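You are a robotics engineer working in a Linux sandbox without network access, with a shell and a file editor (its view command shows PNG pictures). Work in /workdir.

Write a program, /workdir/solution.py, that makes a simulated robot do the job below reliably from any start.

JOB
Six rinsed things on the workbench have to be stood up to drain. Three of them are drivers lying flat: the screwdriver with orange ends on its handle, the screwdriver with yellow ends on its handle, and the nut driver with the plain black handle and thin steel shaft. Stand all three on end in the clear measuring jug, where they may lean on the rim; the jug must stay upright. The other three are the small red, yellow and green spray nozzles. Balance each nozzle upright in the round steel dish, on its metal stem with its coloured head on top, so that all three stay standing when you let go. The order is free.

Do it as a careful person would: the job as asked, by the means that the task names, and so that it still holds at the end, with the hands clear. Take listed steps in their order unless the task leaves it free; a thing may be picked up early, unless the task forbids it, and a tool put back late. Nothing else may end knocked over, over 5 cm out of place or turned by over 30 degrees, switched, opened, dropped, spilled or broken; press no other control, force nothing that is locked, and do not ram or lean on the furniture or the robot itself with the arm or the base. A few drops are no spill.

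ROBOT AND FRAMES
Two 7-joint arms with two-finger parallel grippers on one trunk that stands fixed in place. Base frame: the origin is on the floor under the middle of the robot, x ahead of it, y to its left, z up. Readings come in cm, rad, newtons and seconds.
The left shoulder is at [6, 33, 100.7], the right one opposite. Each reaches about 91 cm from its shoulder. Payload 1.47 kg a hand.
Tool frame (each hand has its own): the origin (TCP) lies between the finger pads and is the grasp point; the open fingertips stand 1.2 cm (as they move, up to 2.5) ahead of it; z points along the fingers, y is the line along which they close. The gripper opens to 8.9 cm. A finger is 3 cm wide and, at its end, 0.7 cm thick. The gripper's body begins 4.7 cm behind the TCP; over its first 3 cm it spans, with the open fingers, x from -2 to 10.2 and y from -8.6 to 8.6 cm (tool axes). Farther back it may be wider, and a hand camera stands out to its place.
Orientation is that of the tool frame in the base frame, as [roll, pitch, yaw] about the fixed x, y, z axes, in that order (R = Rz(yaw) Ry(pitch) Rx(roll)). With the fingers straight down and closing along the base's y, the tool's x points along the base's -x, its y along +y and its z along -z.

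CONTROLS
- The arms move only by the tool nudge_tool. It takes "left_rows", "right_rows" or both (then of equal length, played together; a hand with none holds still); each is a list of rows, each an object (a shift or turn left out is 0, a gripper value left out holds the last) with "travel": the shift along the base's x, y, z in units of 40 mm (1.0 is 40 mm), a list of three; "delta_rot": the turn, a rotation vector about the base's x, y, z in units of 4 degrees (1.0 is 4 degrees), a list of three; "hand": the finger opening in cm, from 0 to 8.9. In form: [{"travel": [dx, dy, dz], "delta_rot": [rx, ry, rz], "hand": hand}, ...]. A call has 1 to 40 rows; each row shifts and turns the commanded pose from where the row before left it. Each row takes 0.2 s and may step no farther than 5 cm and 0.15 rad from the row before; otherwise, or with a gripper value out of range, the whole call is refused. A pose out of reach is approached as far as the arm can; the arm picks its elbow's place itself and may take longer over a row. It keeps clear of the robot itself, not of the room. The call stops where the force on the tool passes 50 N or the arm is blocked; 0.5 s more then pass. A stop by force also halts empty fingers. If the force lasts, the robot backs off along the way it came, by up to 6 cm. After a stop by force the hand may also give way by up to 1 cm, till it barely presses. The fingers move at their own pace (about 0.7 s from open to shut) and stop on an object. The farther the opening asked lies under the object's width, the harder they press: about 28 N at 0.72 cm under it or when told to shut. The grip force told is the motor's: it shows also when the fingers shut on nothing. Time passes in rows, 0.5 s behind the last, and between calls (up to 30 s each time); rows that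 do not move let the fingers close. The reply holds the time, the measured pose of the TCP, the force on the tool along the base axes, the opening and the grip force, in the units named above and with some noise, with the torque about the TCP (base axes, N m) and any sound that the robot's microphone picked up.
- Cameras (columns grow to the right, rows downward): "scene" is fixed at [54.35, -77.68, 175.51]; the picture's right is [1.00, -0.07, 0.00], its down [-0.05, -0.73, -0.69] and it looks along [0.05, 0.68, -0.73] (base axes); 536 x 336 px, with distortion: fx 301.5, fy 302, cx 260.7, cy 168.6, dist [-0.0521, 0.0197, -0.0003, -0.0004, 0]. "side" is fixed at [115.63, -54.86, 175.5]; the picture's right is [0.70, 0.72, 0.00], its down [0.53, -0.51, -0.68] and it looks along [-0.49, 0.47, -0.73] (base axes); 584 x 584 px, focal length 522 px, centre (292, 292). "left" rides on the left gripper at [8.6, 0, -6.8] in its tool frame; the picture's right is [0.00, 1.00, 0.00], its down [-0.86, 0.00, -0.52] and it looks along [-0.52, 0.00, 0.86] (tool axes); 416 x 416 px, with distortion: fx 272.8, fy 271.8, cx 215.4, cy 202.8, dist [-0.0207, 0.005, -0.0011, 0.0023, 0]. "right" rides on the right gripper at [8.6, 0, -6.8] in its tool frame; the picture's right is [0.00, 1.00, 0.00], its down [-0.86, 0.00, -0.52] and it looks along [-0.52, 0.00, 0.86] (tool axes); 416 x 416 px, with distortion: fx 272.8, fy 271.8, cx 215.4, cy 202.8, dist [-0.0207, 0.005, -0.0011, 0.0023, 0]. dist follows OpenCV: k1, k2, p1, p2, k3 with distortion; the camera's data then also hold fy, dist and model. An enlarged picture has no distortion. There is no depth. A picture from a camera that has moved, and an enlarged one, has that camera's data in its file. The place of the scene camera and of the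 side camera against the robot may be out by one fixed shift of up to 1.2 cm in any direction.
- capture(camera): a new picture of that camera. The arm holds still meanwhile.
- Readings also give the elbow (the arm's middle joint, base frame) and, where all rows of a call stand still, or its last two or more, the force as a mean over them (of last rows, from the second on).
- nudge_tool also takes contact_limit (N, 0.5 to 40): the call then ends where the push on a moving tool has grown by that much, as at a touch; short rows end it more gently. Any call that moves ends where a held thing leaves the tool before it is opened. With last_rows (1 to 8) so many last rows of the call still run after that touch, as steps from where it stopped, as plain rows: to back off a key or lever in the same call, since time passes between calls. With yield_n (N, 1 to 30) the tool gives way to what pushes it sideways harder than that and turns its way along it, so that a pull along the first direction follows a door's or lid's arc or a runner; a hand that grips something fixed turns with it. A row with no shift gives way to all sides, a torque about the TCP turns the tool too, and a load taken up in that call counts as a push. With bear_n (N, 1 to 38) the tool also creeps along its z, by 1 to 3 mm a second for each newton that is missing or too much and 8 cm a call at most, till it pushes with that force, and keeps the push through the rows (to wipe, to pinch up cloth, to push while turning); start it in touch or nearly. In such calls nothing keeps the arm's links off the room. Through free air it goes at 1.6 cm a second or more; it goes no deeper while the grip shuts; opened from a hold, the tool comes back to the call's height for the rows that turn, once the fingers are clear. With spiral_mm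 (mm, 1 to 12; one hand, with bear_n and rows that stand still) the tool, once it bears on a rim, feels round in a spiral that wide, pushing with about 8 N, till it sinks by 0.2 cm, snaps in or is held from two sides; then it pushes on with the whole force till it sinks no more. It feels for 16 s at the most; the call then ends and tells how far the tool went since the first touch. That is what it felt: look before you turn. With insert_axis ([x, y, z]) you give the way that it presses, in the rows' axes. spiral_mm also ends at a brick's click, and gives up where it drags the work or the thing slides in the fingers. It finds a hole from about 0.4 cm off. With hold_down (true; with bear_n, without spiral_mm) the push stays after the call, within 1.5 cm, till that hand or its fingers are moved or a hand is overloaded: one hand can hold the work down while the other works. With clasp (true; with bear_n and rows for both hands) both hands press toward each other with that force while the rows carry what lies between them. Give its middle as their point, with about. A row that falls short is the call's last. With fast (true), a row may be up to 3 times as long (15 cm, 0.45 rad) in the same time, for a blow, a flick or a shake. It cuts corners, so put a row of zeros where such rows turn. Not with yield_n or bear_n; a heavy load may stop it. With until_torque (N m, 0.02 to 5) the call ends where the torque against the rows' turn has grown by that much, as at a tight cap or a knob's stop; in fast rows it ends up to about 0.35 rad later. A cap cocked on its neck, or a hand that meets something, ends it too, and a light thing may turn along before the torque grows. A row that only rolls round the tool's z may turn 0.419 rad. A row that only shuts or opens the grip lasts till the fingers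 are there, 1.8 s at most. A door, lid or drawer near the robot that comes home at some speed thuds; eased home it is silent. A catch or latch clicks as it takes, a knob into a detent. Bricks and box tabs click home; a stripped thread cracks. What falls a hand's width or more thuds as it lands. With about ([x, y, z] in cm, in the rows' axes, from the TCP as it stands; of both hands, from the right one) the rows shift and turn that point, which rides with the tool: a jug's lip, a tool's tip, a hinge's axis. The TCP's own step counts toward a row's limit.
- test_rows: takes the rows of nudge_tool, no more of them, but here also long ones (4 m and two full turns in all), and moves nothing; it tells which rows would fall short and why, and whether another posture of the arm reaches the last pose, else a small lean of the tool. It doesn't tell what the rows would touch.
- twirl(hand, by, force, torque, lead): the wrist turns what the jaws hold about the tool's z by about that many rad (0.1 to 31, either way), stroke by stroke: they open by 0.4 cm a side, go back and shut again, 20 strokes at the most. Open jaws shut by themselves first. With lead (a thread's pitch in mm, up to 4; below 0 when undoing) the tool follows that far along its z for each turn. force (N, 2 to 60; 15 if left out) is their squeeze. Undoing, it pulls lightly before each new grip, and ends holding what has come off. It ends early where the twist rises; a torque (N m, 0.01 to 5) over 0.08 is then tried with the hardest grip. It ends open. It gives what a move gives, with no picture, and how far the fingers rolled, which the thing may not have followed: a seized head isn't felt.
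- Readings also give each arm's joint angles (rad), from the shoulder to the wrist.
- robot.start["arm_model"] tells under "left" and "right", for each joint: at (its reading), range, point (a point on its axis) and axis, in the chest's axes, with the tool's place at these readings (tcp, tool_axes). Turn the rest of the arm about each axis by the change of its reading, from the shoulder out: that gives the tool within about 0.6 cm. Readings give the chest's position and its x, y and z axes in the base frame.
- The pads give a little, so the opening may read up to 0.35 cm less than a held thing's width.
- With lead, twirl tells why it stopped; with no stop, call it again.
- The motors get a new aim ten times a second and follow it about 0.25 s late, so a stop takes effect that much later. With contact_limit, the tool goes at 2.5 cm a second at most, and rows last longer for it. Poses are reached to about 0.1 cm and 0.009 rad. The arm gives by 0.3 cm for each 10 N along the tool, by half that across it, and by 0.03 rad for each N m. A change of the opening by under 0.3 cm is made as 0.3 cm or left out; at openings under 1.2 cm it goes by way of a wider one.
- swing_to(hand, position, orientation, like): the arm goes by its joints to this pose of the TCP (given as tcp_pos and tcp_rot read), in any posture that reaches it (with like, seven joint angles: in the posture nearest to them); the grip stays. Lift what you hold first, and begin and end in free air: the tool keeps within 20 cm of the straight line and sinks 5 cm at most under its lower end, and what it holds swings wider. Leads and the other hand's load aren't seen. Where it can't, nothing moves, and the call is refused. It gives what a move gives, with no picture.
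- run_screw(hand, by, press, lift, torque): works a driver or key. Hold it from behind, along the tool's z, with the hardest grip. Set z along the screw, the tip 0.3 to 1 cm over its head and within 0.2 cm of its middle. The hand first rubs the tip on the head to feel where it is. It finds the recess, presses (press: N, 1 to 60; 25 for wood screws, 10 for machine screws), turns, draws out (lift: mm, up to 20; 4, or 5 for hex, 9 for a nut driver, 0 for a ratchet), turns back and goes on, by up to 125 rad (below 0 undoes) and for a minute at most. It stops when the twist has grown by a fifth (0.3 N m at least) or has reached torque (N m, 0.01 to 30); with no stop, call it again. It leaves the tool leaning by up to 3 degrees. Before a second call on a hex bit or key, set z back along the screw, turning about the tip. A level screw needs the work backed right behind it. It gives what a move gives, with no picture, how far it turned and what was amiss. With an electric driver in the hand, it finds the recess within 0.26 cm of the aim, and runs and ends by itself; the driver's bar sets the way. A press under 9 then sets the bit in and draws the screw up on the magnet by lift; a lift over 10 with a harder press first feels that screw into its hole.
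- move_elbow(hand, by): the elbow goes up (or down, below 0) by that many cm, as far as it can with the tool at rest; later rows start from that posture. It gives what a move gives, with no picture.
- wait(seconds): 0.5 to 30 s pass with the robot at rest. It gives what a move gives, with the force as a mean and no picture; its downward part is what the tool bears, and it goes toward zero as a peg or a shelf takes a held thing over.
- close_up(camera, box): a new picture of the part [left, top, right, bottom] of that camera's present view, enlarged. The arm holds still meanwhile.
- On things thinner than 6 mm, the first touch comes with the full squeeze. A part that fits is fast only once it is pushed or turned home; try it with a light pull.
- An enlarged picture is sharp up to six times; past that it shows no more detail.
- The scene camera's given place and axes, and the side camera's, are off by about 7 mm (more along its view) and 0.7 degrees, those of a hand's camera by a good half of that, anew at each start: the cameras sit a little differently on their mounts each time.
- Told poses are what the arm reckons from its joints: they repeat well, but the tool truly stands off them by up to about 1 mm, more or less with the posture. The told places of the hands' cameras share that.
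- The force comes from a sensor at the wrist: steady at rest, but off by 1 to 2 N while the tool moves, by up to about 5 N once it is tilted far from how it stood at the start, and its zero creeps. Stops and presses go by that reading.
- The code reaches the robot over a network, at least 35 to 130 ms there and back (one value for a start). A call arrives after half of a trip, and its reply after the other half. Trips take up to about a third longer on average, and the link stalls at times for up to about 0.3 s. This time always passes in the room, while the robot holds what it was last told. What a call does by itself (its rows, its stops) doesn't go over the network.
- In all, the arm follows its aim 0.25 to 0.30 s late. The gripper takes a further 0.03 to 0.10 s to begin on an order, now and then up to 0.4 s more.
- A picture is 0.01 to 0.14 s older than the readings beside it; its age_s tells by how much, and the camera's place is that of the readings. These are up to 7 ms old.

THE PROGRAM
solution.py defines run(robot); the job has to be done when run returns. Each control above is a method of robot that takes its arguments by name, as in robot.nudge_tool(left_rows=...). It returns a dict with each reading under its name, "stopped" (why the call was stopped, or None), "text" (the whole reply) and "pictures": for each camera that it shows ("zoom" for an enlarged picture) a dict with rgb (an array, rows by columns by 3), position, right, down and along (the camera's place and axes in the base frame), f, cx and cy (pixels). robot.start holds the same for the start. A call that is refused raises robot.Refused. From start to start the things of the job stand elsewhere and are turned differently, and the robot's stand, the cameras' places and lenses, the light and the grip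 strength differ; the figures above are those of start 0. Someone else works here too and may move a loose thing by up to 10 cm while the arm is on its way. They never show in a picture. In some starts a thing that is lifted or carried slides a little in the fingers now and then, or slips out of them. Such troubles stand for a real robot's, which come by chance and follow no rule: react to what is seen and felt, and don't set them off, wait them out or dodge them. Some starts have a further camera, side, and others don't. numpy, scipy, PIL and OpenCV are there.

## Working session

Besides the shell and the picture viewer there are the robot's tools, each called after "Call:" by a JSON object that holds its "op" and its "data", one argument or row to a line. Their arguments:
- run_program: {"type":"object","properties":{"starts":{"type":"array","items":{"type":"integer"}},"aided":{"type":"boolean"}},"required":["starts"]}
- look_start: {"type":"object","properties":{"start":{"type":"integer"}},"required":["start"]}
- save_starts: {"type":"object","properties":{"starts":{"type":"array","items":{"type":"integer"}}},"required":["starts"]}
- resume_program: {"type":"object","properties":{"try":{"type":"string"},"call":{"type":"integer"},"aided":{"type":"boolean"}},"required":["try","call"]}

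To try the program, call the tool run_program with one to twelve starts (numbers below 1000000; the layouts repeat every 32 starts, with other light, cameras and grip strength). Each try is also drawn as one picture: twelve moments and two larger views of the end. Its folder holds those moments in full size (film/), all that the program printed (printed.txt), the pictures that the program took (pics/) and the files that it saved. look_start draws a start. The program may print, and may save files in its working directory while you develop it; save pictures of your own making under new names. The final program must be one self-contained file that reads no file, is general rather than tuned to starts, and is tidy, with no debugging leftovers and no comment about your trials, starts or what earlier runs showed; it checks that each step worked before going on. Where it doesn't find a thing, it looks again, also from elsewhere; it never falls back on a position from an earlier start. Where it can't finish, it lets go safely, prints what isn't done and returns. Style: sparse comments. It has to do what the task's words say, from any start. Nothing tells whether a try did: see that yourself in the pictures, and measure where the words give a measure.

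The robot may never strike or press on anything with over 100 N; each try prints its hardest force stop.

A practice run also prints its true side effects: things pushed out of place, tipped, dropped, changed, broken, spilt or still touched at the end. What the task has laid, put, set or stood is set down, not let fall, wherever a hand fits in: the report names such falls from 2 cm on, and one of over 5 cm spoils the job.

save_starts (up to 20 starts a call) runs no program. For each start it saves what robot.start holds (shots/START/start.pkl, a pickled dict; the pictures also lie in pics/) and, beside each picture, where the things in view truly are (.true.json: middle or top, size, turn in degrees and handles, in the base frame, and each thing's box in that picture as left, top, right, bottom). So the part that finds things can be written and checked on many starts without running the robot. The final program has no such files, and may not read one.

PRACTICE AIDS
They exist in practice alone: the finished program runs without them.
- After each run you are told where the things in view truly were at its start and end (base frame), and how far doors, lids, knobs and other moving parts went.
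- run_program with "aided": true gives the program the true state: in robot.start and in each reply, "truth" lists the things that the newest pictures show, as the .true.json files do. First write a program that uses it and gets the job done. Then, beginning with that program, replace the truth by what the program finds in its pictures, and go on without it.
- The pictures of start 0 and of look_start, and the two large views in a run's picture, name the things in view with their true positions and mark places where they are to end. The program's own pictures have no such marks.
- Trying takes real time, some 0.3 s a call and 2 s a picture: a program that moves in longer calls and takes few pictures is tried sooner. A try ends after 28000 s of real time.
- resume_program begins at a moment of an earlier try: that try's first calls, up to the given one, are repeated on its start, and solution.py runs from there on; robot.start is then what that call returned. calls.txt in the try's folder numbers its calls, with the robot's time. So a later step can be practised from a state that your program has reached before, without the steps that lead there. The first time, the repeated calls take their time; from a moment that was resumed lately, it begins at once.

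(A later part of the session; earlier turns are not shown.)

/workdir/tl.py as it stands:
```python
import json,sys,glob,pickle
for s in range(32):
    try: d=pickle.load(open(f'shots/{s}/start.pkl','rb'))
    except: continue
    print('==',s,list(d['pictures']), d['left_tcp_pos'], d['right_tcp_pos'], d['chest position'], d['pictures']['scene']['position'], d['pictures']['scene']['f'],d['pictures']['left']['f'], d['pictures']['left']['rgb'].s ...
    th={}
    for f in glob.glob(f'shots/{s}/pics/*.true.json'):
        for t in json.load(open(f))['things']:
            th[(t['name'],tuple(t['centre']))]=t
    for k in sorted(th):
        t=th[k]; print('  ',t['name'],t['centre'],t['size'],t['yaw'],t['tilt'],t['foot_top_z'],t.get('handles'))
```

```bash
cd /workdir; python3 tl.py | sed -n '/== 16/,$p' | sed 's/\[86.0, [0-9.]*\]//; s/ None//'
python3 -c "
from PIL import Image
ims=[Image.open(f'shots/{s}/pics/000_scene.png') for s in range(12,32)]
W=Image.new('RGB',(536*4,336*5))
for i,m in enumerate(ims): W.paste(m,(i%4*536,i//4*336))
W.save('m.png')"
```

```text
== 16 ['scene', 'right', 'left', 'side'] [30.05, 11.03, 126.84] [28.1, -15.3, 132.34] [0.0, 0.0, 100.68] [ 63.96 -72.71 174.82] 292.6 272.8 (416, 416, 3)
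   cross screwdriver [70.0, 24.0, 87.5] [20.4, 3.4, 3.1] 0.0 0  [[64.4, 24.0, 87.5]]
   flat screwdriver [70.0, 30.0, 87.5] [21.4, 3.4, 3.1] 0.0 0  [[64.0, 30.0, 87.5]]
   measuring jug [66.9, 9.3, 93.2] [17.3, 12.0, 14.5] 7.0 0  [[74.8, 10.3, 94.0]]
   nut driver [69.2, 44.5, 87.5] [22.9, 3.4, 3.0] 178.0 0  [[76.0, 44.3, 87.5]]
   spray nozzle [63.1, -41.8, 87.5] [2.2, 2.2, 3.1] -29.0 0 
   spray nozzle [65.5, -23.3, 87.5] [2.2, 2.2, 3.1] -25.0 0 
   spray nozzle [77.2, -43.4, 87.5] [2.2, 2.2, 3.1] 21.0 0 
   steel parts dish [75.8, -9.8, 88.1] [15.0, 14.6, 4.2] -118.0 0 
== 17 ['scene', 'right', 'left', 'side'] [28.73, 14.22, 130.67] [29.52, -12.44, 126.61] [-0.01, -0.0, 100.7] [ 93.77 -71.1  218.13] 377.5 272.8 (416, 416, 3)
   cross screwdriver [70.0, 24.0, 87.5] [20.4, 3.4, 3.1] 0.0 0  [[64.4, 24.0, 87.5]]
   flat screwdriver [70.0, 30.0, 87.5] [21.4, 3.4, 3.1] 0.0 0  [[64.0, 30.0, 87.5]]
   measuring jug [67.6, 8.4, 93.2] [17.3, 12.0, 14.5] 6.0 0  [[75.5, 9.3, 94.0]]
   nut driver [66.9, 46.7, 87.5] [22.9, 3.4, 3.0] 150.0 0  [[72.8, 43.3, 87.5]]
   spray nozzle [64.4, -49.0, 87.5] [2.2, 2.2, 3.1] 139.0 0 
   spray nozzle [78.2, -39.6, 87.5] [2.2, 2.2, 3.1] -73.0 0 
   spray nozzle [80.5, -18.3, 87.5] [2.2, 2.2, 3.1] -18.0 0 
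   steel parts dish [66.8, -10.3, 88.1] [15.0, 14.6, 4.2] 95.0 0 
== 18 ['scene', 'right', 'left', 'side'] [37.21, 58.15, 119.61] [33.85, -19.77, 126.74] [-0.0, -0.02, 100.71] [  60.59 -107.99  203.27] 390.5 272.8 (416, 416, 3)
   cross screwdriver [70.0, 24.0, 87.5] [20.4, 3.4, 3.1] 0.0 0  [[64.4, 24.0, 87.5]]
   flat screwdriver [70.0, 30.0, 87.5] [21.4, 3.4, 3.1] 0.0 0  [[64.0, 30.0, 87.5]]
   measuring jug [76.9, 8.1, 93.2] [17.3, 12.0, 14.5] -12.0 0  [[84.8, 6.5, 94.0]]
   nut driver [64.6, 46.2, 87.5] [22.9, 3.4, 3.0] -47.0 0  [[59.9, 51.1, 87.5]]
   spray nozzle [59.4, -28.2, 87.5] [2.2, 2.2, 3.1] 99.0 0 
   spray nozzle [70.7, -38.5, 87.5] [2.2, 2.2, 3.1] -170.0 0 
   spray nozzle [81.5, -54.9, 87.5] [2.2, 2.2, 3.1] -100.0 0 
   steel parts dish [70.2, -26.4, 88.1] [15.0, 14.6, 4.2] 178.0 0 
== 19 ['scene', 'right', 'left', 'side'] [30.01, 11.09, 125.87] [29.73, -12.08, 129.74] [0.01, -0.01, 100.7] [ 55.12 -70.2  160.68] 320.3 272.8 (416, 416, 3)
   cross screwdriver [65.0, 24.0, 87.5] [20.4, 3.4, 3.1] 0.0 0  [[59.4, 24.0, 87.5]]
   flat screwdriver [65.0, 30.0, 87.5] [21.4, 3.4, 3.1] 0.0 0  [[59.0, 30.0, 87.5]]
   measuring jug [61.9, 7.9, 93.2] [17.3, 12.0, 14.5] -65.0 0  [[65.3, 0.6, 94.0]]
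   nut driver [65.0, 36.0, 87.5] [22.9, 3.4, 3.0] 0.0 0  [[58.2, 36.0, 87.5]]
   spray nozzle [56.3, -31.5, 87.5] [2.2, 2.2, 3.1] -138.0 0 
   spray nozzle [63.5, -31.7, 87.5] [2.2, 2.2, 3.1] -143.0 0 
   spray nozzle [75.6, -14.6, 87.5] [2.2, 2.2, 3.1] 2.0 0 
   steel parts dish [59.2, -13.5, 88.1] [15.0, 14.6, 4.2] -164.0 0 
== 20 ['scene', 'right', 'left', 'side'] [37.6, 11.02, 119.61] [35.41, -16.73, 124.38] [0.01, -0.0, 100.69] [ 95.18 -52.25 192.53] 336.0 272.8 (416, 416, 3)
   cross screwdriver [70.0, 24.0, 87.5] [20.4, 3.4, 3.1] 0.0 0  [[64.4, 24.0, 87.5]]
   flat screwdriver [66.0, 43.1, 87.5] [21.4, 3.4, 3.1] -11.0 0  [[60.1, 44.2, 87.5]]
   measuring jug [71.0, 10.5, 93.2] [17.3, 12.0, 14.5] -90.0 0  [[71.0, 2.5, 94.0]]
   nut driver [70.0, 36.0, 87.5] [22.9, 3.4, 3.0] 0.0 0  [[63.2, 36.0, 87.5]]
   spray nozzle [63.1, -58.4, 87.5] [2.2, 2.2, 3.1] -67.0 0 
   spray nozzle [68.0, -43.6, 87.5] [2.2, 2.2, 3.1] 74.0 0 
   spray nozzle [74.9, -45.2, 87.5] [2.2, 2.2, 3.1] -24.0 0 
   steel parts dish [70.9, -9.1, 88.1] [15.0, 14.6, 4.2] 11.0 0 
== 21 ['scene', 'right', 'left', 'side'] [29.04, 13.4, 130.62] [29.35, -12.91, 129.97] [-0.0, -0.02, 100.71] [ 69.24 -70.7  156.5 ] 313.1 272.8 (416, 416, 3)
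   cross screwdriver [65.0, 19.0, 87.5] [20.4, 3.4, 3.1] 0.0 0  [[59.4, 19.0, 87.5]]
   flat screwdriver [63.0, 27.7, 87.5] [21.4, 3.4, 3.1] 7.0 0  [[57.0, 26.9, 87.5]]
   measuring jug [62.8, 1.4, 93.2] [17.3, 12.0, 14.5] -14.0 0  [[70.6, -0.4, 94.0]]
   nut driver [61.0, 42.6, 87.5] [22.9, 3.4, 3.0] -146.0 0 [85.9, 89.1] [[66.6, 46.4, 87.5]]
   spray nozzle [55.5, -20.6, 87.5] [2.2, 2.2, 3.1] 72.0 0 
   spray nozzle [70.3, -28.2, 87.5] [2.2, 2.2, 3.1] 117.0 0 
   spray nozzle [77.1, -28.2, 87.5] [2.2, 2.2, 3.1] -96.0 0 
   steel parts dish [69.7, -17.0, 88.1] [15.0, 14.6, 4.2] 94.0 0 
== 22 ['scene', 'right', 'left', 'side'] [27.29, 53.26, 127.56] [35.09, -17.44, 125.7] [-0.02, -0.0, 100.7] [ 87.42 -51.93 183.25] 256.7 272.8 (416, 416, 3)
   cross screwdriver [70.0, 24.0, 87.5] [20.4, 3.4, 3.1] 0.0 0  [[64.4, 24.0, 87.5]]
   flat screwdriver [70.0, 30.0, 87.5] [21.4, 3.4, 3.1] 0.0 0  [[64.0, 30.0, 87.5]]
   measuring jug [64.5, 11.6, 93.2] [17.3, 12.0, 14.5] 178.0 0  [[56.5, 11.9, 94.0]]
   nut driver [66.7, 47.5, 87.5] [22.9, 3.4, 3.0] -158.0 0 [85.9, 89.1] [[73.0, 50.1, 87.5]]
   spray nozzle [60.4, -26.1, 87.5] [2.2, 2.2, 3.1] 122.0 0 
   spray nozzle [66.1, -35.7, 87.5] [2.2, 2.2, 3.1] 41.0 0 
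   spray nozzle [75.8, -34.2, 87.5] [2.2, 2.2, 3.1] -93.0 0 
   steel parts dish [77.1, -11.1, 88.1] [15.0, 14.6, 4.2] -5.0 0 
== 23 ['scene', 'right', 'left', 'side'] [26.43, 54.1, 128.87] [29.02, -13.56, 128.94] [-0.01, 0.0, 100.7] [ 62.96 103.5  205.5 ] 432.6 272.8 (416, 416, 3)
   cross screwdriver [70.0, 29.0, 87.5] [20.4, 3.4, 3.1] 0.0 0  [[64.4, 29.0, 87.5]]
   flat screwdriver [70.0, 35.0, 87.5] [21.4, 3.4, 3.1] 0.0 0  [[64.0, 35.0, 87.5]]
   measuring jug [69.3, 10.2, 93.2] [17.3, 12.0, 14.5] 14.0 0  [[77.1, 12.2, 94.0]]
   nut driver [70.0, 41.0, 87.5] [22.9, 3.4, 3.0] 0.0 0  [[63.2, 41.0, 87.5]]
   spray nozzle [63.8, -37.1, 87.5] [2.2, 2.2, 3.1] 154.0 0 
   spray nozzle [76.6, -33.6, 87.5] [2.2, 2.2, 3.1] -74.0 0 
   spray nozzle [81.0, -6.5, 87.5] [2.2, 2.2, 3.1] 95.0 0 
   steel parts dish [64.7, -7.8, 88.1] [15.0, 14.6, 4.2] 169.0 0 
== 24 ['scene', 'right', 'left', 'side'] [29.37, 12.82, 131.37] [29.94, -11.5, 130.79] [0.01, -0.02, 100.69] [ 99.41 -48.17 169.99] 289.1 272.8 (416, 416, 3)
   cross screwdriver [70.0, 19.0, 87.5] [20.4, 3.4, 3.1] 0.0 0  [[64.4, 19.0, 87.5]]
   flat screwdriver [70.0, 25.0, 87.5] [21.4, 3.4, 3.1] 0.0 0  [[64.0, 25.0, 87.5]]
   measuring jug [75.3, 3.0, 93.2] [17.3, 12.0, 14.5] 175.0 0  [[67.3, 3.7, 94.0]]
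   nut driver [68.1, 40.0, 87.5] [22.9, 3.4, 3.0] 140.0 0  [[73.3, 35.6, 87.5]]
   spray nozzle [66.6, -33.9, 87.5] [2.2, 2.2, 3.1] -103.0 0 
   spray nozzle [70.1, -25.9, 87.5] [2.2, 2.2, 3.1] -63.0 0 
   spray nozzle [74.8, -29.9, 87.5] [2.2, 2.2, 3.1] 123.0 0 
   steel parts dish [75.9, -14.5, 88.1] [15.0, 14.6, 4.2] 95.0 0 
== 25 ['scene', 'right', 'left', 'side'] [36.76, 13.76, 124.1] [36.13, -14.91, 122.05] [0.0, -0.01, 100.69] [ 84.47  72.04 166.6 ] 345.6 272.8 (416, 416, 3)
   cross screwdriver [70.0, 24.0, 87.5] [20.4, 3.4, 3.1] 0.0 0  [[64.4, 24.0, 87.5]]
   flat screwdriver [70.0, 30.0, 87.5] [21.4, 3.4, 3.1] 0.0 0  [[64.0, 30.0, 87.5]]
   measuring jug [65.6, 9.1, 93.2] [17.3, 12.0, 14.5] 47.0 0  [[71.1, 15.0, 94.0]]
   nut driver [67.3, 38.8, 87.5] [22.9, 3.4, 3.0] -172.0 0 [85.9, 89.1] [[74.0, 39.8, 87.5]]
   spray nozzle [62.1, -20.3, 87.5] [2.2, 2.2, 3.1] 179.0 0 
   spray nozzle [71.8, -36.5, 87.5] [2.2, 2.2, 3.1] -174.0 0 
   spray nozzle [78.6, -43.3, 87.5] [2.2, 2.2, 3.1] -58.0 0 
   steel parts dish [74.7, -14.5, 88.1] [15.0, 14.6, 4.2] 84.0 0 
== 26 ['scene', 'right', 'left', 'side'] [27.3, 53.24, 125.48] [36.64, -13.76, 119.58] [-0.01, -0.01, 100.7] [ 98.36  82.22 164.2 ] 358.6 272.8 (416, 416, 3)
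   cross screwdriver [75.0, 29.0, 87.5] [20.4, 3.4, 3.1] 0.0 0  [[69.4, 29.0, 87.5]]
   flat screwdriver [75.0, 35.0, 87.5] [21.4, 3.4, 3.1] 0.0 0  [[69.0, 35.0, 87.5]]
   measuring jug [69.4, 14.2, 93.2] [17.3, 12.0, 14.5] -81.0 0  [[70.7, 6.3, 94.0]]
   nut driver [69.7, 48.7, 87.5] [22.9, 3.4, 3.0] 138.0 0 [85.9, 89.1] [[74.7, 44.1, 87.5]]
   spray nozzle [66.7, -40.2, 87.5] [2.2, 2.2, 3.1] 178.0 0 
   spray nozzle [73.6, -45.9, 87.5] [2.2, 2.2, 3.1] 141.0 0 
   spray nozzle [86.1, -32.8, 87.5] [2.2, 2.2, 3.1] 163.0 0 
   steel parts dish [68.6, -4.5, 88.1] [15.0, 14.6, 4.2] 178.0 0 
== 27 ['scene', 'right', 'left', 'side'] [28.13, 15.37, 130.33] [29.77, -11.77, 127.15] [0.01, 0.01, 100.72] [ 65.7 -58.2 179.8] 285.7 272.8 (416, 416, 3)
   cross screwdriver [70.0, 29.0, 87.5] [20.4, 3.4, 3.1] 0.0 0  [[64.4, 29.0, 87.5]]
   flat screwdriver [70.0, 35.0, 87.5] [21.4, 3.4, 3.1] 0.0 0  [[64.0, 35.0, 87.5]]
   measuring jug [63.8, 15.1, 93.2] [17.3, 12.0, 14.5] 75.0 0  [[65.8, 22.9, 94.0]]
   nut driver [69.9, 54.8, 87.5] [22.9, 3.4, 3.0] 170.0 0  [[76.6, 53.7, 87.5]]
   spray nozzle [61.7, -33.6, 87.5] [2.2, 2.2, 3.1] 66.0 0 
   spray nozzle [74.5, -34.1, 87.5] [2.2, 2.2, 3.1] -112.0 0 
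   spray nozzle [78.7, -29.3, 87.5] [2.2, 2.2, 3.1] -15.0 0 
   steel parts dish [65.8, -10.6, 88.1] [15.0, 14.6, 4.2] 128.0 0 
== 28 ['scene', 'right', 'left', 'side'] [33.05, 21.0, 124.88] [37.36, -11.55, 123.52] [0.0, -0.01, 100.69] [ 40.57 -54.89 164.07] 327.1 272.8 (416, 416, 3)
   cross screwdriver [70.0, 29.0, 87.5] [20.4, 3.4, 3.1] 0.0 0  [[64.4, 29.0, 87.5]]
   flat screwdriver [70.0, 35.0, 87.5] [21.4, 3.4, 3.1] 0.0 0  [[64.0, 35.0, 87.5]]
   measuring jug [68.0, 15.2, 93.2] [17.3, 12.0, 14.5] 32.0 0  [[74.8, 19.5, 94.0]]
   nut driver [71.3, 47.7, 87.5] [22.9, 3.4, 3.0] -46.0 0  [[66.5, 52.5, 87.5]]
   spray nozzle [61.6, -12.3, 87.5] [2.2, 2.2, 3.1] -115.0 0 
   spray nozzle [62.6, -25.3, 87.5] [2.2, 2.2, 3.1] 171.0 0 
   spray nozzle [63.2, -17.1, 87.5] [2.2, 2.2, 3.1] -159.0 0 
   steel parts dish [78.2, -3.2, 88.1] [15.0, 14.6, 4.2] -1.0 0 
== 29 ['scene', 'right', 'left', 'side'] [38.08, 9.04, 119.57] [34.84, -17.84, 127.28] [0.0, -0.01, 100.69] [ 71.66 -70.21 182.35] 290.4 272.8 (416, 416, 3)
   cross screwdriver [60.6, 18.6, 87.5] [20.4, 3.4, 3.1] 1.0 0  [[55.0, 18.5, 87.5]]
   flat screwdriver [65.0, 25.0, 87.5] [21.4, 3.4, 3.1] 0.0 0  [[59.0, 25.0, 87.5]]
   measuring jug [60.2, 3.6, 93.2] [17.3, 12.0, 14.5] 85.0 0  [[60.9, 11.6, 94.0]]
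   nut driver [63.7, 39.3, 87.5] [22.9, 3.4, 3.0] -17.0 0  [[57.2, 41.3, 87.5]]
   spray nozzle [53.7, -54.5, 87.5] [2.2, 2.2, 3.1] 131.0 0 
   spray nozzle [59.7, -44.7, 87.5] [2.2, 2.2, 3.1] 37.0 0 
   spray nozzle [75.5, -38.4, 87.5] [2.2, 2.2, 3.1] -87.0 0 
   steel parts dish [61.3, -16.0, 88.1] [15.0, 14.6, 4.2] -167.0 0 
== 30 ['scene', 'right', 'left', 'side'] [30.12, 10.81, 128.78] [30.14, -10.9, 125.66] [-0.02, -0.0, 100.71] [ 79.14 111.78 180.61] 410.5 272.8 (416, 416, 3)
   cross screwdriver [70.9, 26.1, 87.5] [20.4, 3.4, 3.1] -21.0 0  [[65.6, 28.1, 87.5]]
   flat screwdriver [69.9, 45.6, 87.5] [21.4, 3.4, 3.1] 165.0 0  [[75.7, 44.0, 87.5]]
   measuring jug [65.7, 8.9, 93.2] [17.3, 12.0, 14.5] -159.0 0  [[58.2, 6.0, 94.0]]
   nut driver [70.0, 36.0, 87.5] [22.9, 3.4, 3.0] 0.0 0  [[63.2, 36.0, 87.5]]
   spray nozzle [65.7, -58.5, 87.5] [2.2, 2.2, 3.1] 52.0 0 
   spray nozzle [65.8, -29.6, 87.5] [2.2, 2.2, 3.1] -81.0 0 
   spray nozzle [78.6, -30.7, 87.5] [2.2, 2.2, 3.1] -144.0 0 
   steel parts dish [67.0, -14.9, 88.1] [15.0, 14.6, 4.2] -100.0 0 
== 31 ['scene', 'right', 'left', 'side'] [28.81, 13.98, 127.47] [37.27, -12.04, 123.57] [0.0, -0.0, 100.71] [100.98  82.78 163.57] 351.8 272.8 (416, 416, 3)
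   cross screwdriver [70.0, 29.0, 87.5] [20.4, 3.4, 3.1] 0.0 0  [[64.4, 29.0, 87.5]]
   flat screwdriver [70.0, 35.0, 87.5] [21.4, 3.4, 3.1] 0.0 0  [[64.0, 35.0, 87.5]]
   measuring jug [72.5, 11.8, 93.2] [17.3, 12.0, 14.5] 83.0 0  [[73.4, 19.8, 94.0]]
   nut driver [63.5, 51.2, 87.5] [22.9, 3.4, 3.0] -54.0 0  [[59.5, 56.7, 87.5]]
   spray nozzle [61.5, -35.9, 87.5] [2.2, 2.2, 3.1] 131.0 0 
   spray nozzle [68.5, -43.5, 87.5] [2.2, 2.2, 3.1] 41.0 0 
   spray nozzle [78.1, -23.2, 87.5] [2.2, 2.2, 3.1] -37.0 0 
   steel parts dish [74.0, -8.4, 88.1] [15.0, 14.6, 4.2] -178.0 0 
```

View /workdir/m.png

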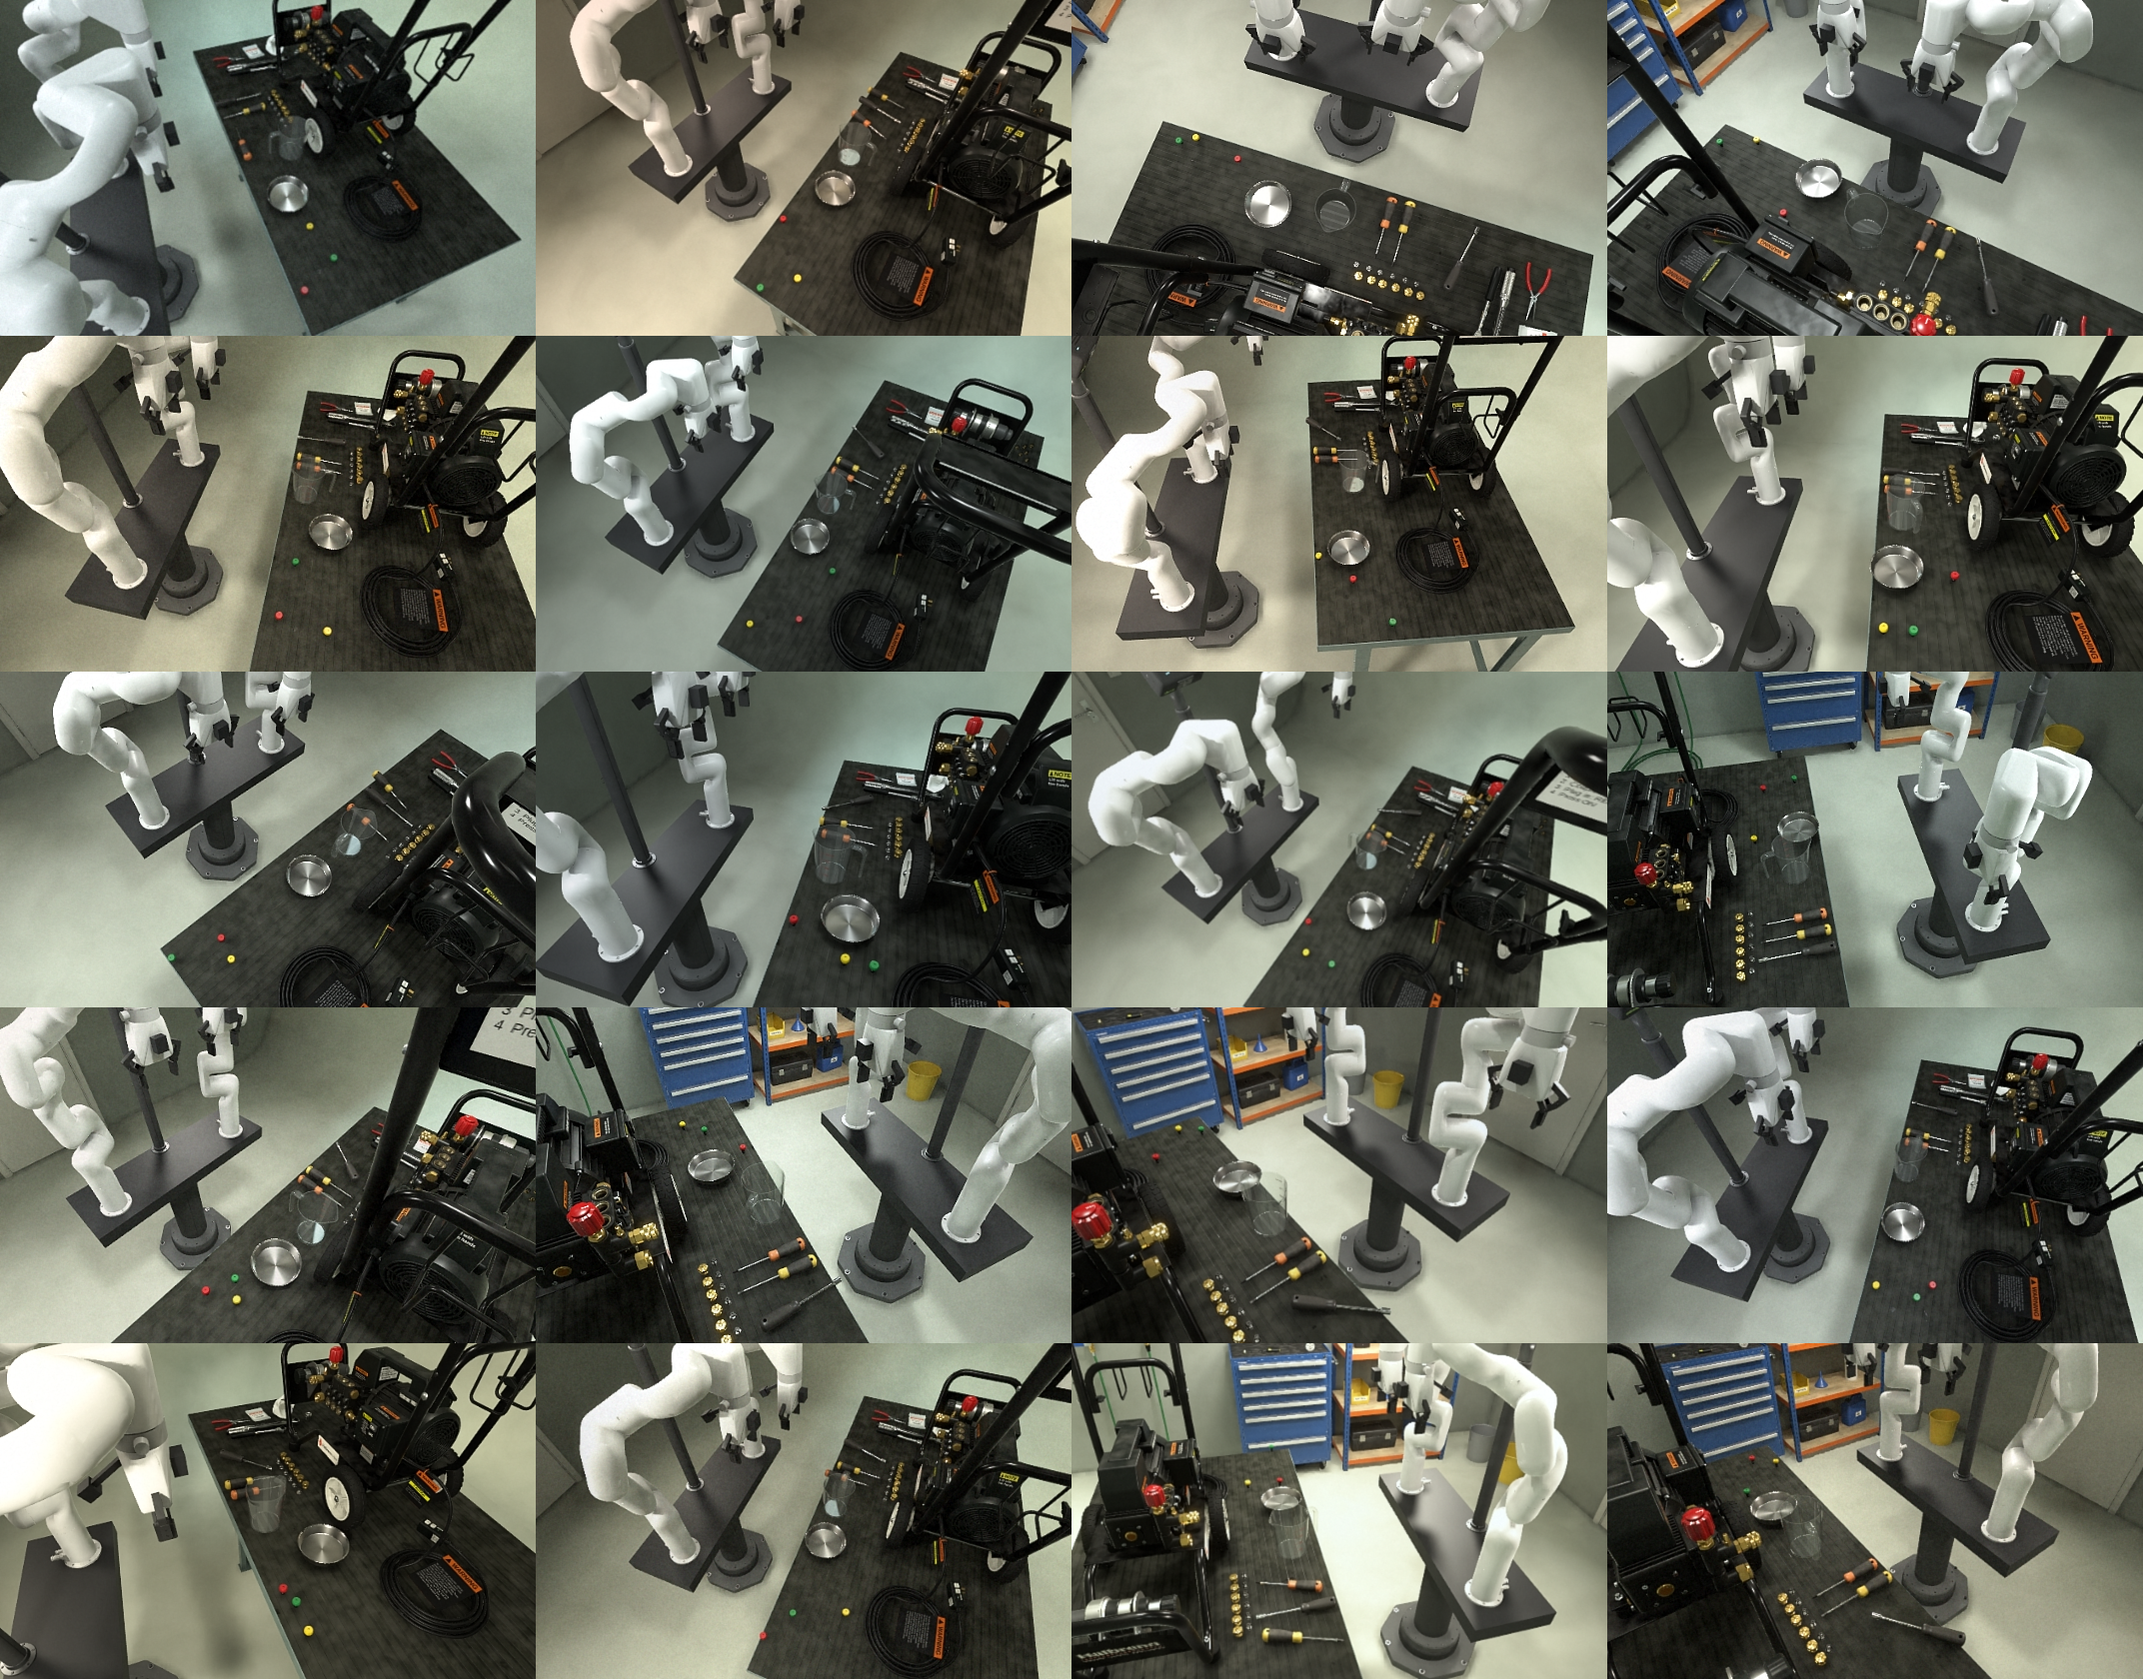

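```bash
mkdir -p /workdir/dev && cd /workdir && cat > dev/base0.py <<'E'
import time, pickle
import numpy as np, cv2
from scipy.spatial.transform import Rotation as Rot

def rpy(v): return Rot.from_euler('xyz', v).as_matrix()
def tool_rot(az, tilt):
    """camera on the outer side, fingers tilted outward by tilt toward azimuth az (deg)"""
    return Rot.from_euler('z', az, degrees=True).as_matrix() @ Rot.from_euler('y', -tilt, degrees=True).as_matrix() @ np.diag([1., -1, -1])
class Bot:
    def __init__(s, robot):
        s.r = robot; s.last = robot.start; s.log = []
    def pose(s, h):
        return np.array(s.last[h+'_tcp_pos'], float), rpy(s.last[h+'_tcp_rot'])
    def do(s, name, **k):
        t = time.time()
        o = getattr(s.r, name)(**k)
        if 'left_tcp_pos' in o: s.last = o
        s.log.append((name, k, o))
        return o
    def rows(s, p0, R0, p1, R1, step=3., ang=0.12):
        rv = Rot.from_matrix(R1 @ R0.T).as_rotvec()
        n = max(1, int(np.ceil(max(np.linalg.norm(p1-p0)/step, np.linalg.norm(rv)/ang))))
        return [dict(travel=list((p1-p0)/n/4), delta_rot=list(np.degrees(rv)/n/4)) for _ in range(n)]
    def move(s, h, p, R, **k):
        p0, R0 = s.pose(h)
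        rows = s.rows(p0, R0, np.array(p, float), R)
        for i in range(0, len(rows), 40):
            o = s.do('nudge_tool', **{h+'_rows': rows[i:i+40]}, **k)
        p2, R2 = s.pose(h)
        print(h, 'move', np.round(p,1), 'err', np.round(p2-p,2), round(np.degrees(Rot.from_matrix(R2@R.T).magnitude()),2), o['stopped'], o[h+'_joint angles'], o['time'], list(o.get('pictures',{})))
        return o
    def save(s):
        pickle.dump(s.log, open('log.pkl','wb'))
E
cat dev/base0.py > solution.py; cat >> solution.py <<'E'
def run(robot):
    b = Bot(robot)
    for h, y in (('left', 33), ('right', -33)):
        sg = 1 if h == 'left' else -1
        p, R = b.pose(h)
        b.move(h, [40, y, 125], R)
        print(robot.test_rows(**{h+'_rows': [dict(delta_rot=[0,0,45])]})['text'])
        print(robot.test_rows(**{h+'_rows': [dict(delta_rot=[0,0,-45])]})['text'])
        o = b.do('swing_to', hand=h, position=[50, y, 120], orientation=list(Rot.from_matrix(tool_rot(0,31)).as_euler('xyz')), like=[0,-0.3,0,1.0,0,1.0,0])
        print(o['text'])
        o = b.move(h, [66, y, 118], tool_rot(0, 31))
        print(o['text'])
        o = b.do('capture', camera=h)
        print(o['text'])
        o = b.do('close_up', camera=h, box=[0,0,416,416])
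        print({k:(v if k!='rgb' else v.shape) for k,v in o['pictures']['zoom'].items()})
        o = b.do('close_up', camera=h, box=[104,104,312,312])
        print({k:(v if k!='rgb' else v.shape) for k,v in o['pictures']['zoom'].items()})
        print(o['text'])
        o = b.move(h, [66, sg*12, 118], tool_rot(0, 31))
        o = b.do('capture', camera=h)
        o = b.do('close_up', camera=h, box=[104,104,312,312])
        o = b.move(h, [55, y, 118], tool_rot(0, 31))
    o = b.do('close_up', camera='side', box=[150,420,250,540])
    print({k:(v if k!='rgb' else v.shape) for k,v in o['pictures']['zoom'].items()})
    b.save()
E
```

```text
(no output)
```

Call:
{"op": "run_program", "data": {
  "starts": [0],
  "aided": true
}}

```text
start 0: the program ran to its end; ended at 27 s after 25 calls; force stops 0; side effects: none; picture: runs/003_start0/film.png
truly, at the start (base frame, cm): cross screwdriver middle [75.0, 29.0, 87.5], turned 0.0 degrees; measuring jug middle [75.7, 13.7, 93.2], turned 65.0 degrees; flat screwdriver middle [75.0, 35.0, 87.5], turned 0.0 degrees; nut driver middle [65.9, 51.9, 87.5], turned 75.0 degrees; spray nozzle middle [72.4, -36.3, 87.5], turned -29.0 degrees; steel parts dish middle [74.6, -11.0, 88.1], turned 113.0 degrees; spray nozzle middle [80.3, -46.2, 87.5], turned 46.0 degrees; spray nozzle middle [79.4, -36.9, 87.5], turned 22.0 degrees
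truly, at the end (base frame, cm): cross screwdriver middle [75.0, 29.0, 87.5], turned 0.0 degrees; measuring jug middle [75.7, 13.7, 93.2], turned 65.0 degrees; flat screwdriver middle [75.0, 35.0, 87.5], turned 0.0 degrees; nut driver middle [65.9, 51.9, 87.5], turned 75.0 degrees; spray nozzle middle [72.4, -36.3, 87.5], turned -29.0 degrees; steel parts dish middle [74.6, -11.0, 88.1], turned 113.0 degrees; spray nozzle middle [80.3, -46.2, 87.5], turned 46.0 degrees; spray nozzle middle [79.4, -36.9, 87.5], turned 22.0 degrees; coupler sleeve middle [96.8, 36.8, 120.9], slid to -0.0 (shut 0.0, open 0.5)
truly, parts that move: coupler sleeve slides from 0 (shut) to 5 (open) mm: -0 at the start, -0 to -0 on the way, -0 at the end; pressure knob turns from 0 (shut) to 330 (open) degrees: 0 at the start, 0 to 0 on the way, 0 at the end; off button slides from 0 (shut) to 4 (open) mm: -0 at the start, -0 to -0 on the way, -0 at the end; on button slides from 0 (shut) to 4 (open) mm: -0 at the start, -0 to -0 on the way, -0 at the end; wheel turns from 0 (shut) to 360 (open) degrees: -0 at the start, -0 to -0 on the way, -0 at the end; warning tag turns from 0 (shut) to 80 (open) degrees: -0 at the start, -0 to -0 on the way, -0 at the end
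88
left_gripper_force: 0.0
left_joint angles: [-0.805, -0.45, 0.618, 1.976, 0.408, 1.021, -0.291]
left_elbow: [2.0, 24.49, 128.91]
right_tcp_pos: [50.02, -33.03, 119.94]
right_tcp_rot: [-3.14, -0.539, -0.005]
right_contact_force: [-0.6, -0.7, 0.1]
right_torque: [0.02, -0.09, 0.04]
right_grip_width: 8.88
right_gripper_force: 0.1
right_joint angles: [-0.983, -0.681, 0.623, 2.018, 0.607, 1.208, -0.449]
right_elbow: [0.2, -18.7, 126.11]
chest position: [-0.01, -0.02, 100.68]
chest axes: [[1.0, 0.0, 0.0], [0.0, 1.0, 0.0], [0.0, 0.0, 1.0]]
right move [ 66 -33 118] err [0.01 0.05 0.1 ] 0.25 None [-1.306, 0.136, 1.401, 1.604, -0.197, 0.977, 0.117] 21.8 []
time: 21.8
left_tcp_pos: [54.91, 32.85, 118.05]
left_tcp_rot: [3.136, -0.541, -0.002]
left_contact_force: [-0.1, -0.1, -0.3]
left_torque: [0.0, -0.03, 0.01]
left_grip_width: 8.88
left_gripper_force: 0.0
left_joint angles: [-0.805, -0.45, 0.618, 1.976, 0.408, 1.021, -0.291]
left_elbow: [2.0, 24.49, 128.91]
right_tcp_pos: [66.01, -32.95, 118.1]
right_tcp_rot: [3.14, -0.541, 0.005]
right_contact_force: [-0.5, -1.5, 0.3]
right_torque: [0.13, -0.1, 0.1]
right_grip_width: 8.88
right_gripper_force: 0.1
right_joint angles: [-1.306, 0.136, 1.401, 1.604, -0.197, 0.977, 0.117]
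right_elbow: [12.31, -36.32, 129.6]
right joints allow a turn about the tool's z of: [2.967, -3.665]
chest position: [0.0, -0.03, 100.68]
chest axes: [[1.0, 0.0, -0.0001], [0.0, 1.0, 0.0001], [0.0001, -0.0001, 1.0]]
taken
{'position': array([ 70.  , -32.85, 128.42]), 'right': array([ 0.0031, -1.    ,  0.0026]), 'down': array([-1.    , -0.0031,  0.0019]), 'along': array([-0.0019, -0.0026, -1.    ]), 'f': 265.8, 'cx': 215.3, 'cy': 201.9, 'age_s': 0.108, 'rgb': (416, 416, 3)}
{'position': array([ 70.01, -32.88, 128.41]), 'right': array([ 0.0028, -1.    ,  0.0025]), 'down': array([-1.    , -0.0028,  0.0019]), 'along': array([-0.0019, -0.0025, -1.    ]), 'f': 539.3, 'cx': 223.5, 'cy': 197.0, 'age_s': 0.098, 'rgb': (416, 416, 3)}
1.98 times; it has an f, cx and cy of its own
right move [ 66 -12 118] err [-0.05  0.04  0.  ] 0.18 None [-0.49, 0.365, 1.157, 1.374, -0.665, 1.18, 0.682] 24.1 []
right move [ 55 -33 118] err [-0.03 -0.02 -0.02] 0.2 None [-0.801, -0.447, 0.618, 1.977, 0.398, 1.014, -0.281] 26.7 []
{'position': array([115.63, -54.86, 175.5 ]), 'right': array([0.6977, 0.7164, 0.    ]), 'down': array([ 0.5262, -0.5125, -0.6786]), 'along': array([-0.4861,  0.4734, -0.7345]), 'f': 2540.0, 'cx': 739.7, 'cy': -622.9, 'age_s': 0.103, 'rgb': (584, 584, 3)}
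```

```bash
cd /workdir; ls runs/003_start0 runs/003_start0/*/; cat runs/003_start0/calls.txt | cut -c1-150; grep -v "^left_\|^right_\|^chest" runs/003_start0/printed.txt | head -50
```

```text
runs/003_start0:
calls.txt
film
film.png
log.pkl
pics
printed.txt
solution.py

runs/003_start0/film/:
00_0s.png
01_0s.png
02_6s.png
03_6s.png
04_12s.png
05_12s.png
06_20s.png
07_20s.png
08_27s.png
09_27s.png
10_27s.png
11_27s.png

runs/003_start0/pics/:
000_left.json
000_left.png
000_right.json
000_right.png
000_scene.json
000_scene.png
000_side.json
000_side.png
007_left.json
007_left.png
008_zoom.json
008_zoom.png
009_zoom.json
009_zoom.png
012_left.json
012_left.png
013_zoom.json
013_zoom.png
021_right.json
021_right.png
022_zoom.json
022_zoom.png
023_zoom.json
023_zoom.png
025_right.json
025_right.png
026_zoom.json
026_zoom.png
029_zoom.json
029_zoom.png
1 2.3 s nudge_tool
2 2.4 s test_rows
3 2.5 s test_rows
4 6.1 s swing_to
5 9.0 s nudge_tool
6 9.1 s capture
7 9.2 s close_up
8 9.2 s close_up
9 11.5 s nudge_tool
10 11.6 s capture
11 11.7 s close_up
12 14.1 s nudge_tool
13 15.9 s nudge_tool
14 16.0 s test_rows
15 16.1 s test_rows
16 19.6 s swing_to
17 21.8 s nudge_tool
18 21.9 s capture
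19 22.0 s close_up
20 22.1 s close_up
21 24.1 s nudge_tool
22 24.2 s capture
23 24.3 s close_up
24 26.7 s nudge_tool
25 26.7 s close_up
left move [ 40  33 125] err [-0.02  0.   -0.03] 0.13 None [0.62, -0.316, -0.436, 1.484, -0.14, 1.944, -2.991] 2.3 []
every row is in reach
left hand would fall short: row 1 (row 1: the arm would meet the robot's body; short by 0.0 cm and 2.042 rad; another posture of the arm reaches the last pose)
time: 6.1
left move [ 66  33 118] err [0.02 0.   0.04] 0.09 None [-1.321, 0.154, 1.428, 1.604, -0.225, 0.979, 0.14] 9.0 []
time: 9.0
left joints allow a turn about the tool's z of: [3.665, -2.967]
taken
{'position': array([ 69.93,  33.06, 128.28]), 'right': array([ 1.e-04, -1.e+00, -6.e-04]), 'down': array([-1.0e+00, -1.0e-04,  1.8e-03]), 'along': array([-1.8e-03,  6.0e-04, -1.0e+00]), 'f': 265.8, 'cx': 215.3, 'cy': 201.9, 'age_s': 0.117, 'rgb': (416, 416, 3)}
{'position': array([ 69.93,  33.06, 128.28]), 'right': array([ 1.e-04, -1.e+00, -6.e-04]), 'down': array([-1.0e+00, -1.0e-04,  1.9e-03]), 'along': array([-1.9e-03,  6.0e-04, -1.0e+00]), 'f': 539.3, 'cx': 223.5, 'cy': 197.0, 'age_s': 0.097, 'rgb': (416, 416, 3)}
1.98 times; it has an f, cx and cy of its own
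left move [ 66  12 118] err [ 0.1   0.09 -0.06] 0.31 None [-0.466, 0.358, 1.122, 1.368, -0.653, 1.178, 0.679] 11.5 []
left move [ 55  33 118] err [-0.11 -0.12  0.05] 0.39 None [-0.805, -0.45, 0.618, 1.976, 0.408, 1.021, -0.293] 14.1 []
right move [ 40 -33 125] err [ 0.01 -0.02  0.04] 0.11 None [1.025, -0.403, -0.672, 1.471, -0.267, 1.977, -2.857] 15.9 []
right hand would fall short: row 1 (row 1: the arm would meet the robot's body; short by 0.0 cm and 2.042 rad; another posture of the arm reaches the last pose)
every row is in reach
time: 19.6
right move [ 66 -33 118] err [0.01 0.05 0.1 ] 0.25 None [-1.306, 0.136, 1.401, 1.604, -0.197, 0.977, 0.117] 21.8 []
time: 21.8
right joints allow a turn about the tool's z of: [2.967, -3.665]
taken
{'position': array([ 70.  , -32.85, 128.42]), 'right': array([ 0.0031, -1.    ,  0.0026]), 'down': array([-1.    , -0.0031,  0.0019]), 'along': array([-0.0019, -0.0026, -1.    ]), 'f': 265.8, 'cx': 215.3, 'cy': 201.9, 'age_s': 0.108, 'rgb': (416, 416, 3)}
{'position': array([ 70.01, -32.88, 128.41]), 'right': array([ 0.0028, -1.    ,  0.0025]), 'down': array([-1.    , -0.0028,  0.0019]), 'along': array([-0.0019, -0.0025, -1.    ]), 'f': 539.3, 'cx': 223.5, 'cy': 197.0, 'age_s': 0.098, 'rgb': (416, 416, 3)}
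1.98 times; it has an f, cx and cy of its own
right move [ 66 -12 118] err [-0.05  0.04  0.  ] 0.18 None [-0.49, 0.365, 1.157, 1.374, -0.665, 1.18, 0.682] 24.1 []
right move [ 55 -33 118] err [-0.03 -0.02 -0.02] 0.2 None [-0.801, -0.447, 0.618, 1.977, 0.398, 1.014, -0.281] 26.7 []
{'position': array([115.63, -54.86, 175.5 ]), 'right': array([0.6977, 0.7164, 0.    ]), 'down': array([ 0.5262, -0.5125, -0.6786]), 'along': array([-0.4861,  0.4734, -0.7345]), 'f': 2540.0, 'cx': 739.7, 'cy': -622.9, 'age_s': 0.103, 'rgb': (584, 584, 3)}
```

View /workdir/runs/003_start0/film.png

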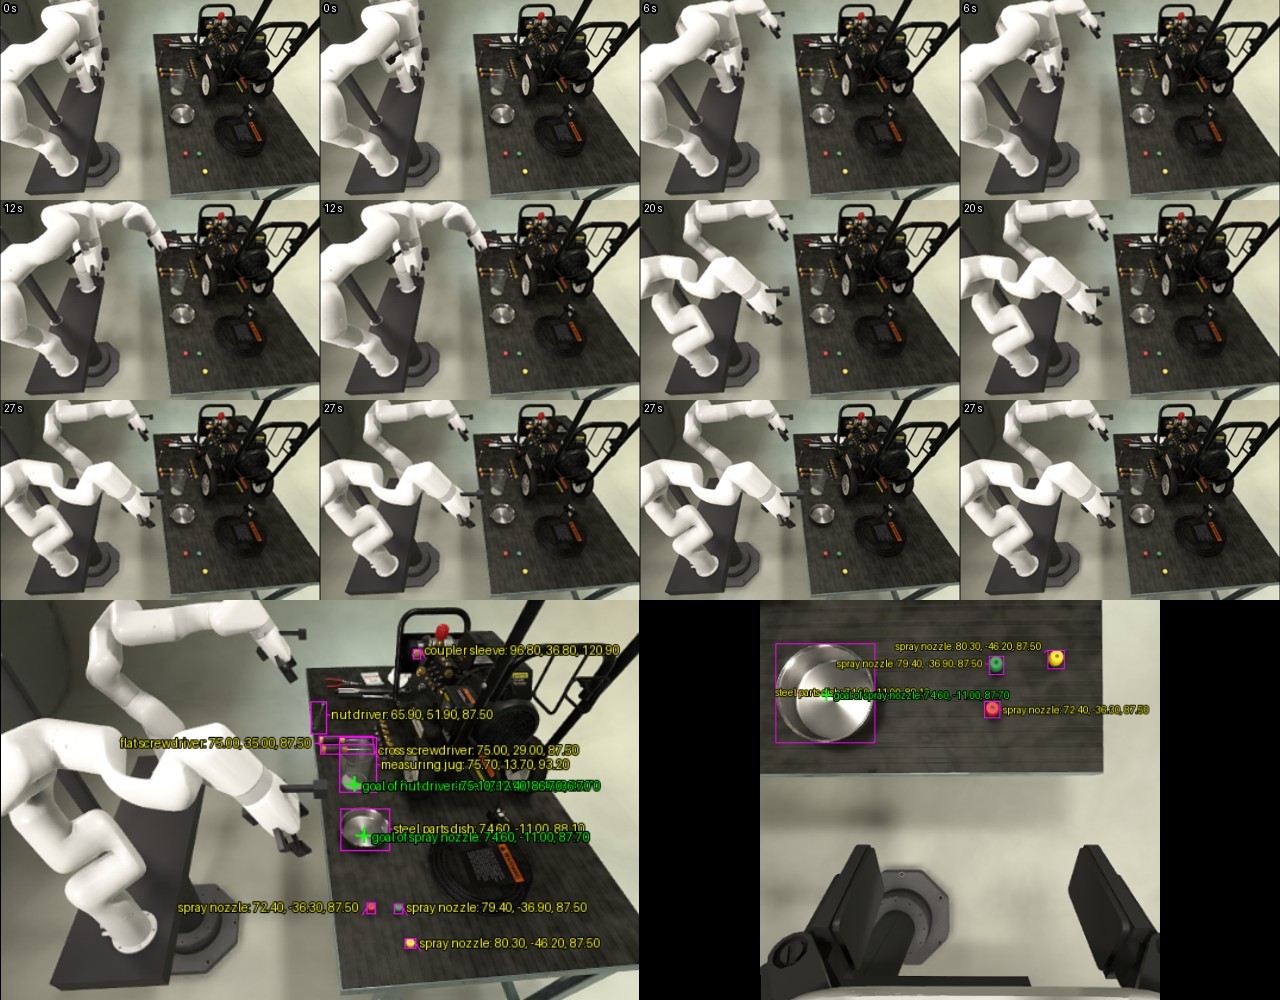

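```bash
cd /workdir; cat > dev/mont.py <<'E'
import sys
from PIL import Image, ImageDraw
out=sys.argv[1]; cols=int(sys.argv[2]); size=int(sys.argv[3]); fs=sys.argv[4:]
rows=(len(fs)+cols-1)//cols
W=Image.new('RGB',(cols*size,rows*size))
for i,f in enumerate(fs):
    m=Image.open(f).convert('RGB'); k=size/max(m.size); m=m.resize((int(m.width*k),int(m.height*k)),Image.LANCZOS)
    ImageDraw.Draw(m).text((2,2),'/'.join(f.split('/')[-3:]).replace('pics/','')[-34:],fill=(0,255,255))
    W.paste(m,(i%cols*size,i//cols*size))
W.save(out)
E
P=runs/003_start0/pics; python3 dev/mont.py m.png 3 520 $P/007_left.png $P/009_zoom.png $P/012_left.png $P/013_zoom.png $P/021_right.png $P/023_zoom.png $P/025_right.png $P/026_zoom.png $P/029_zoom.png
```

```text
(no output)
```

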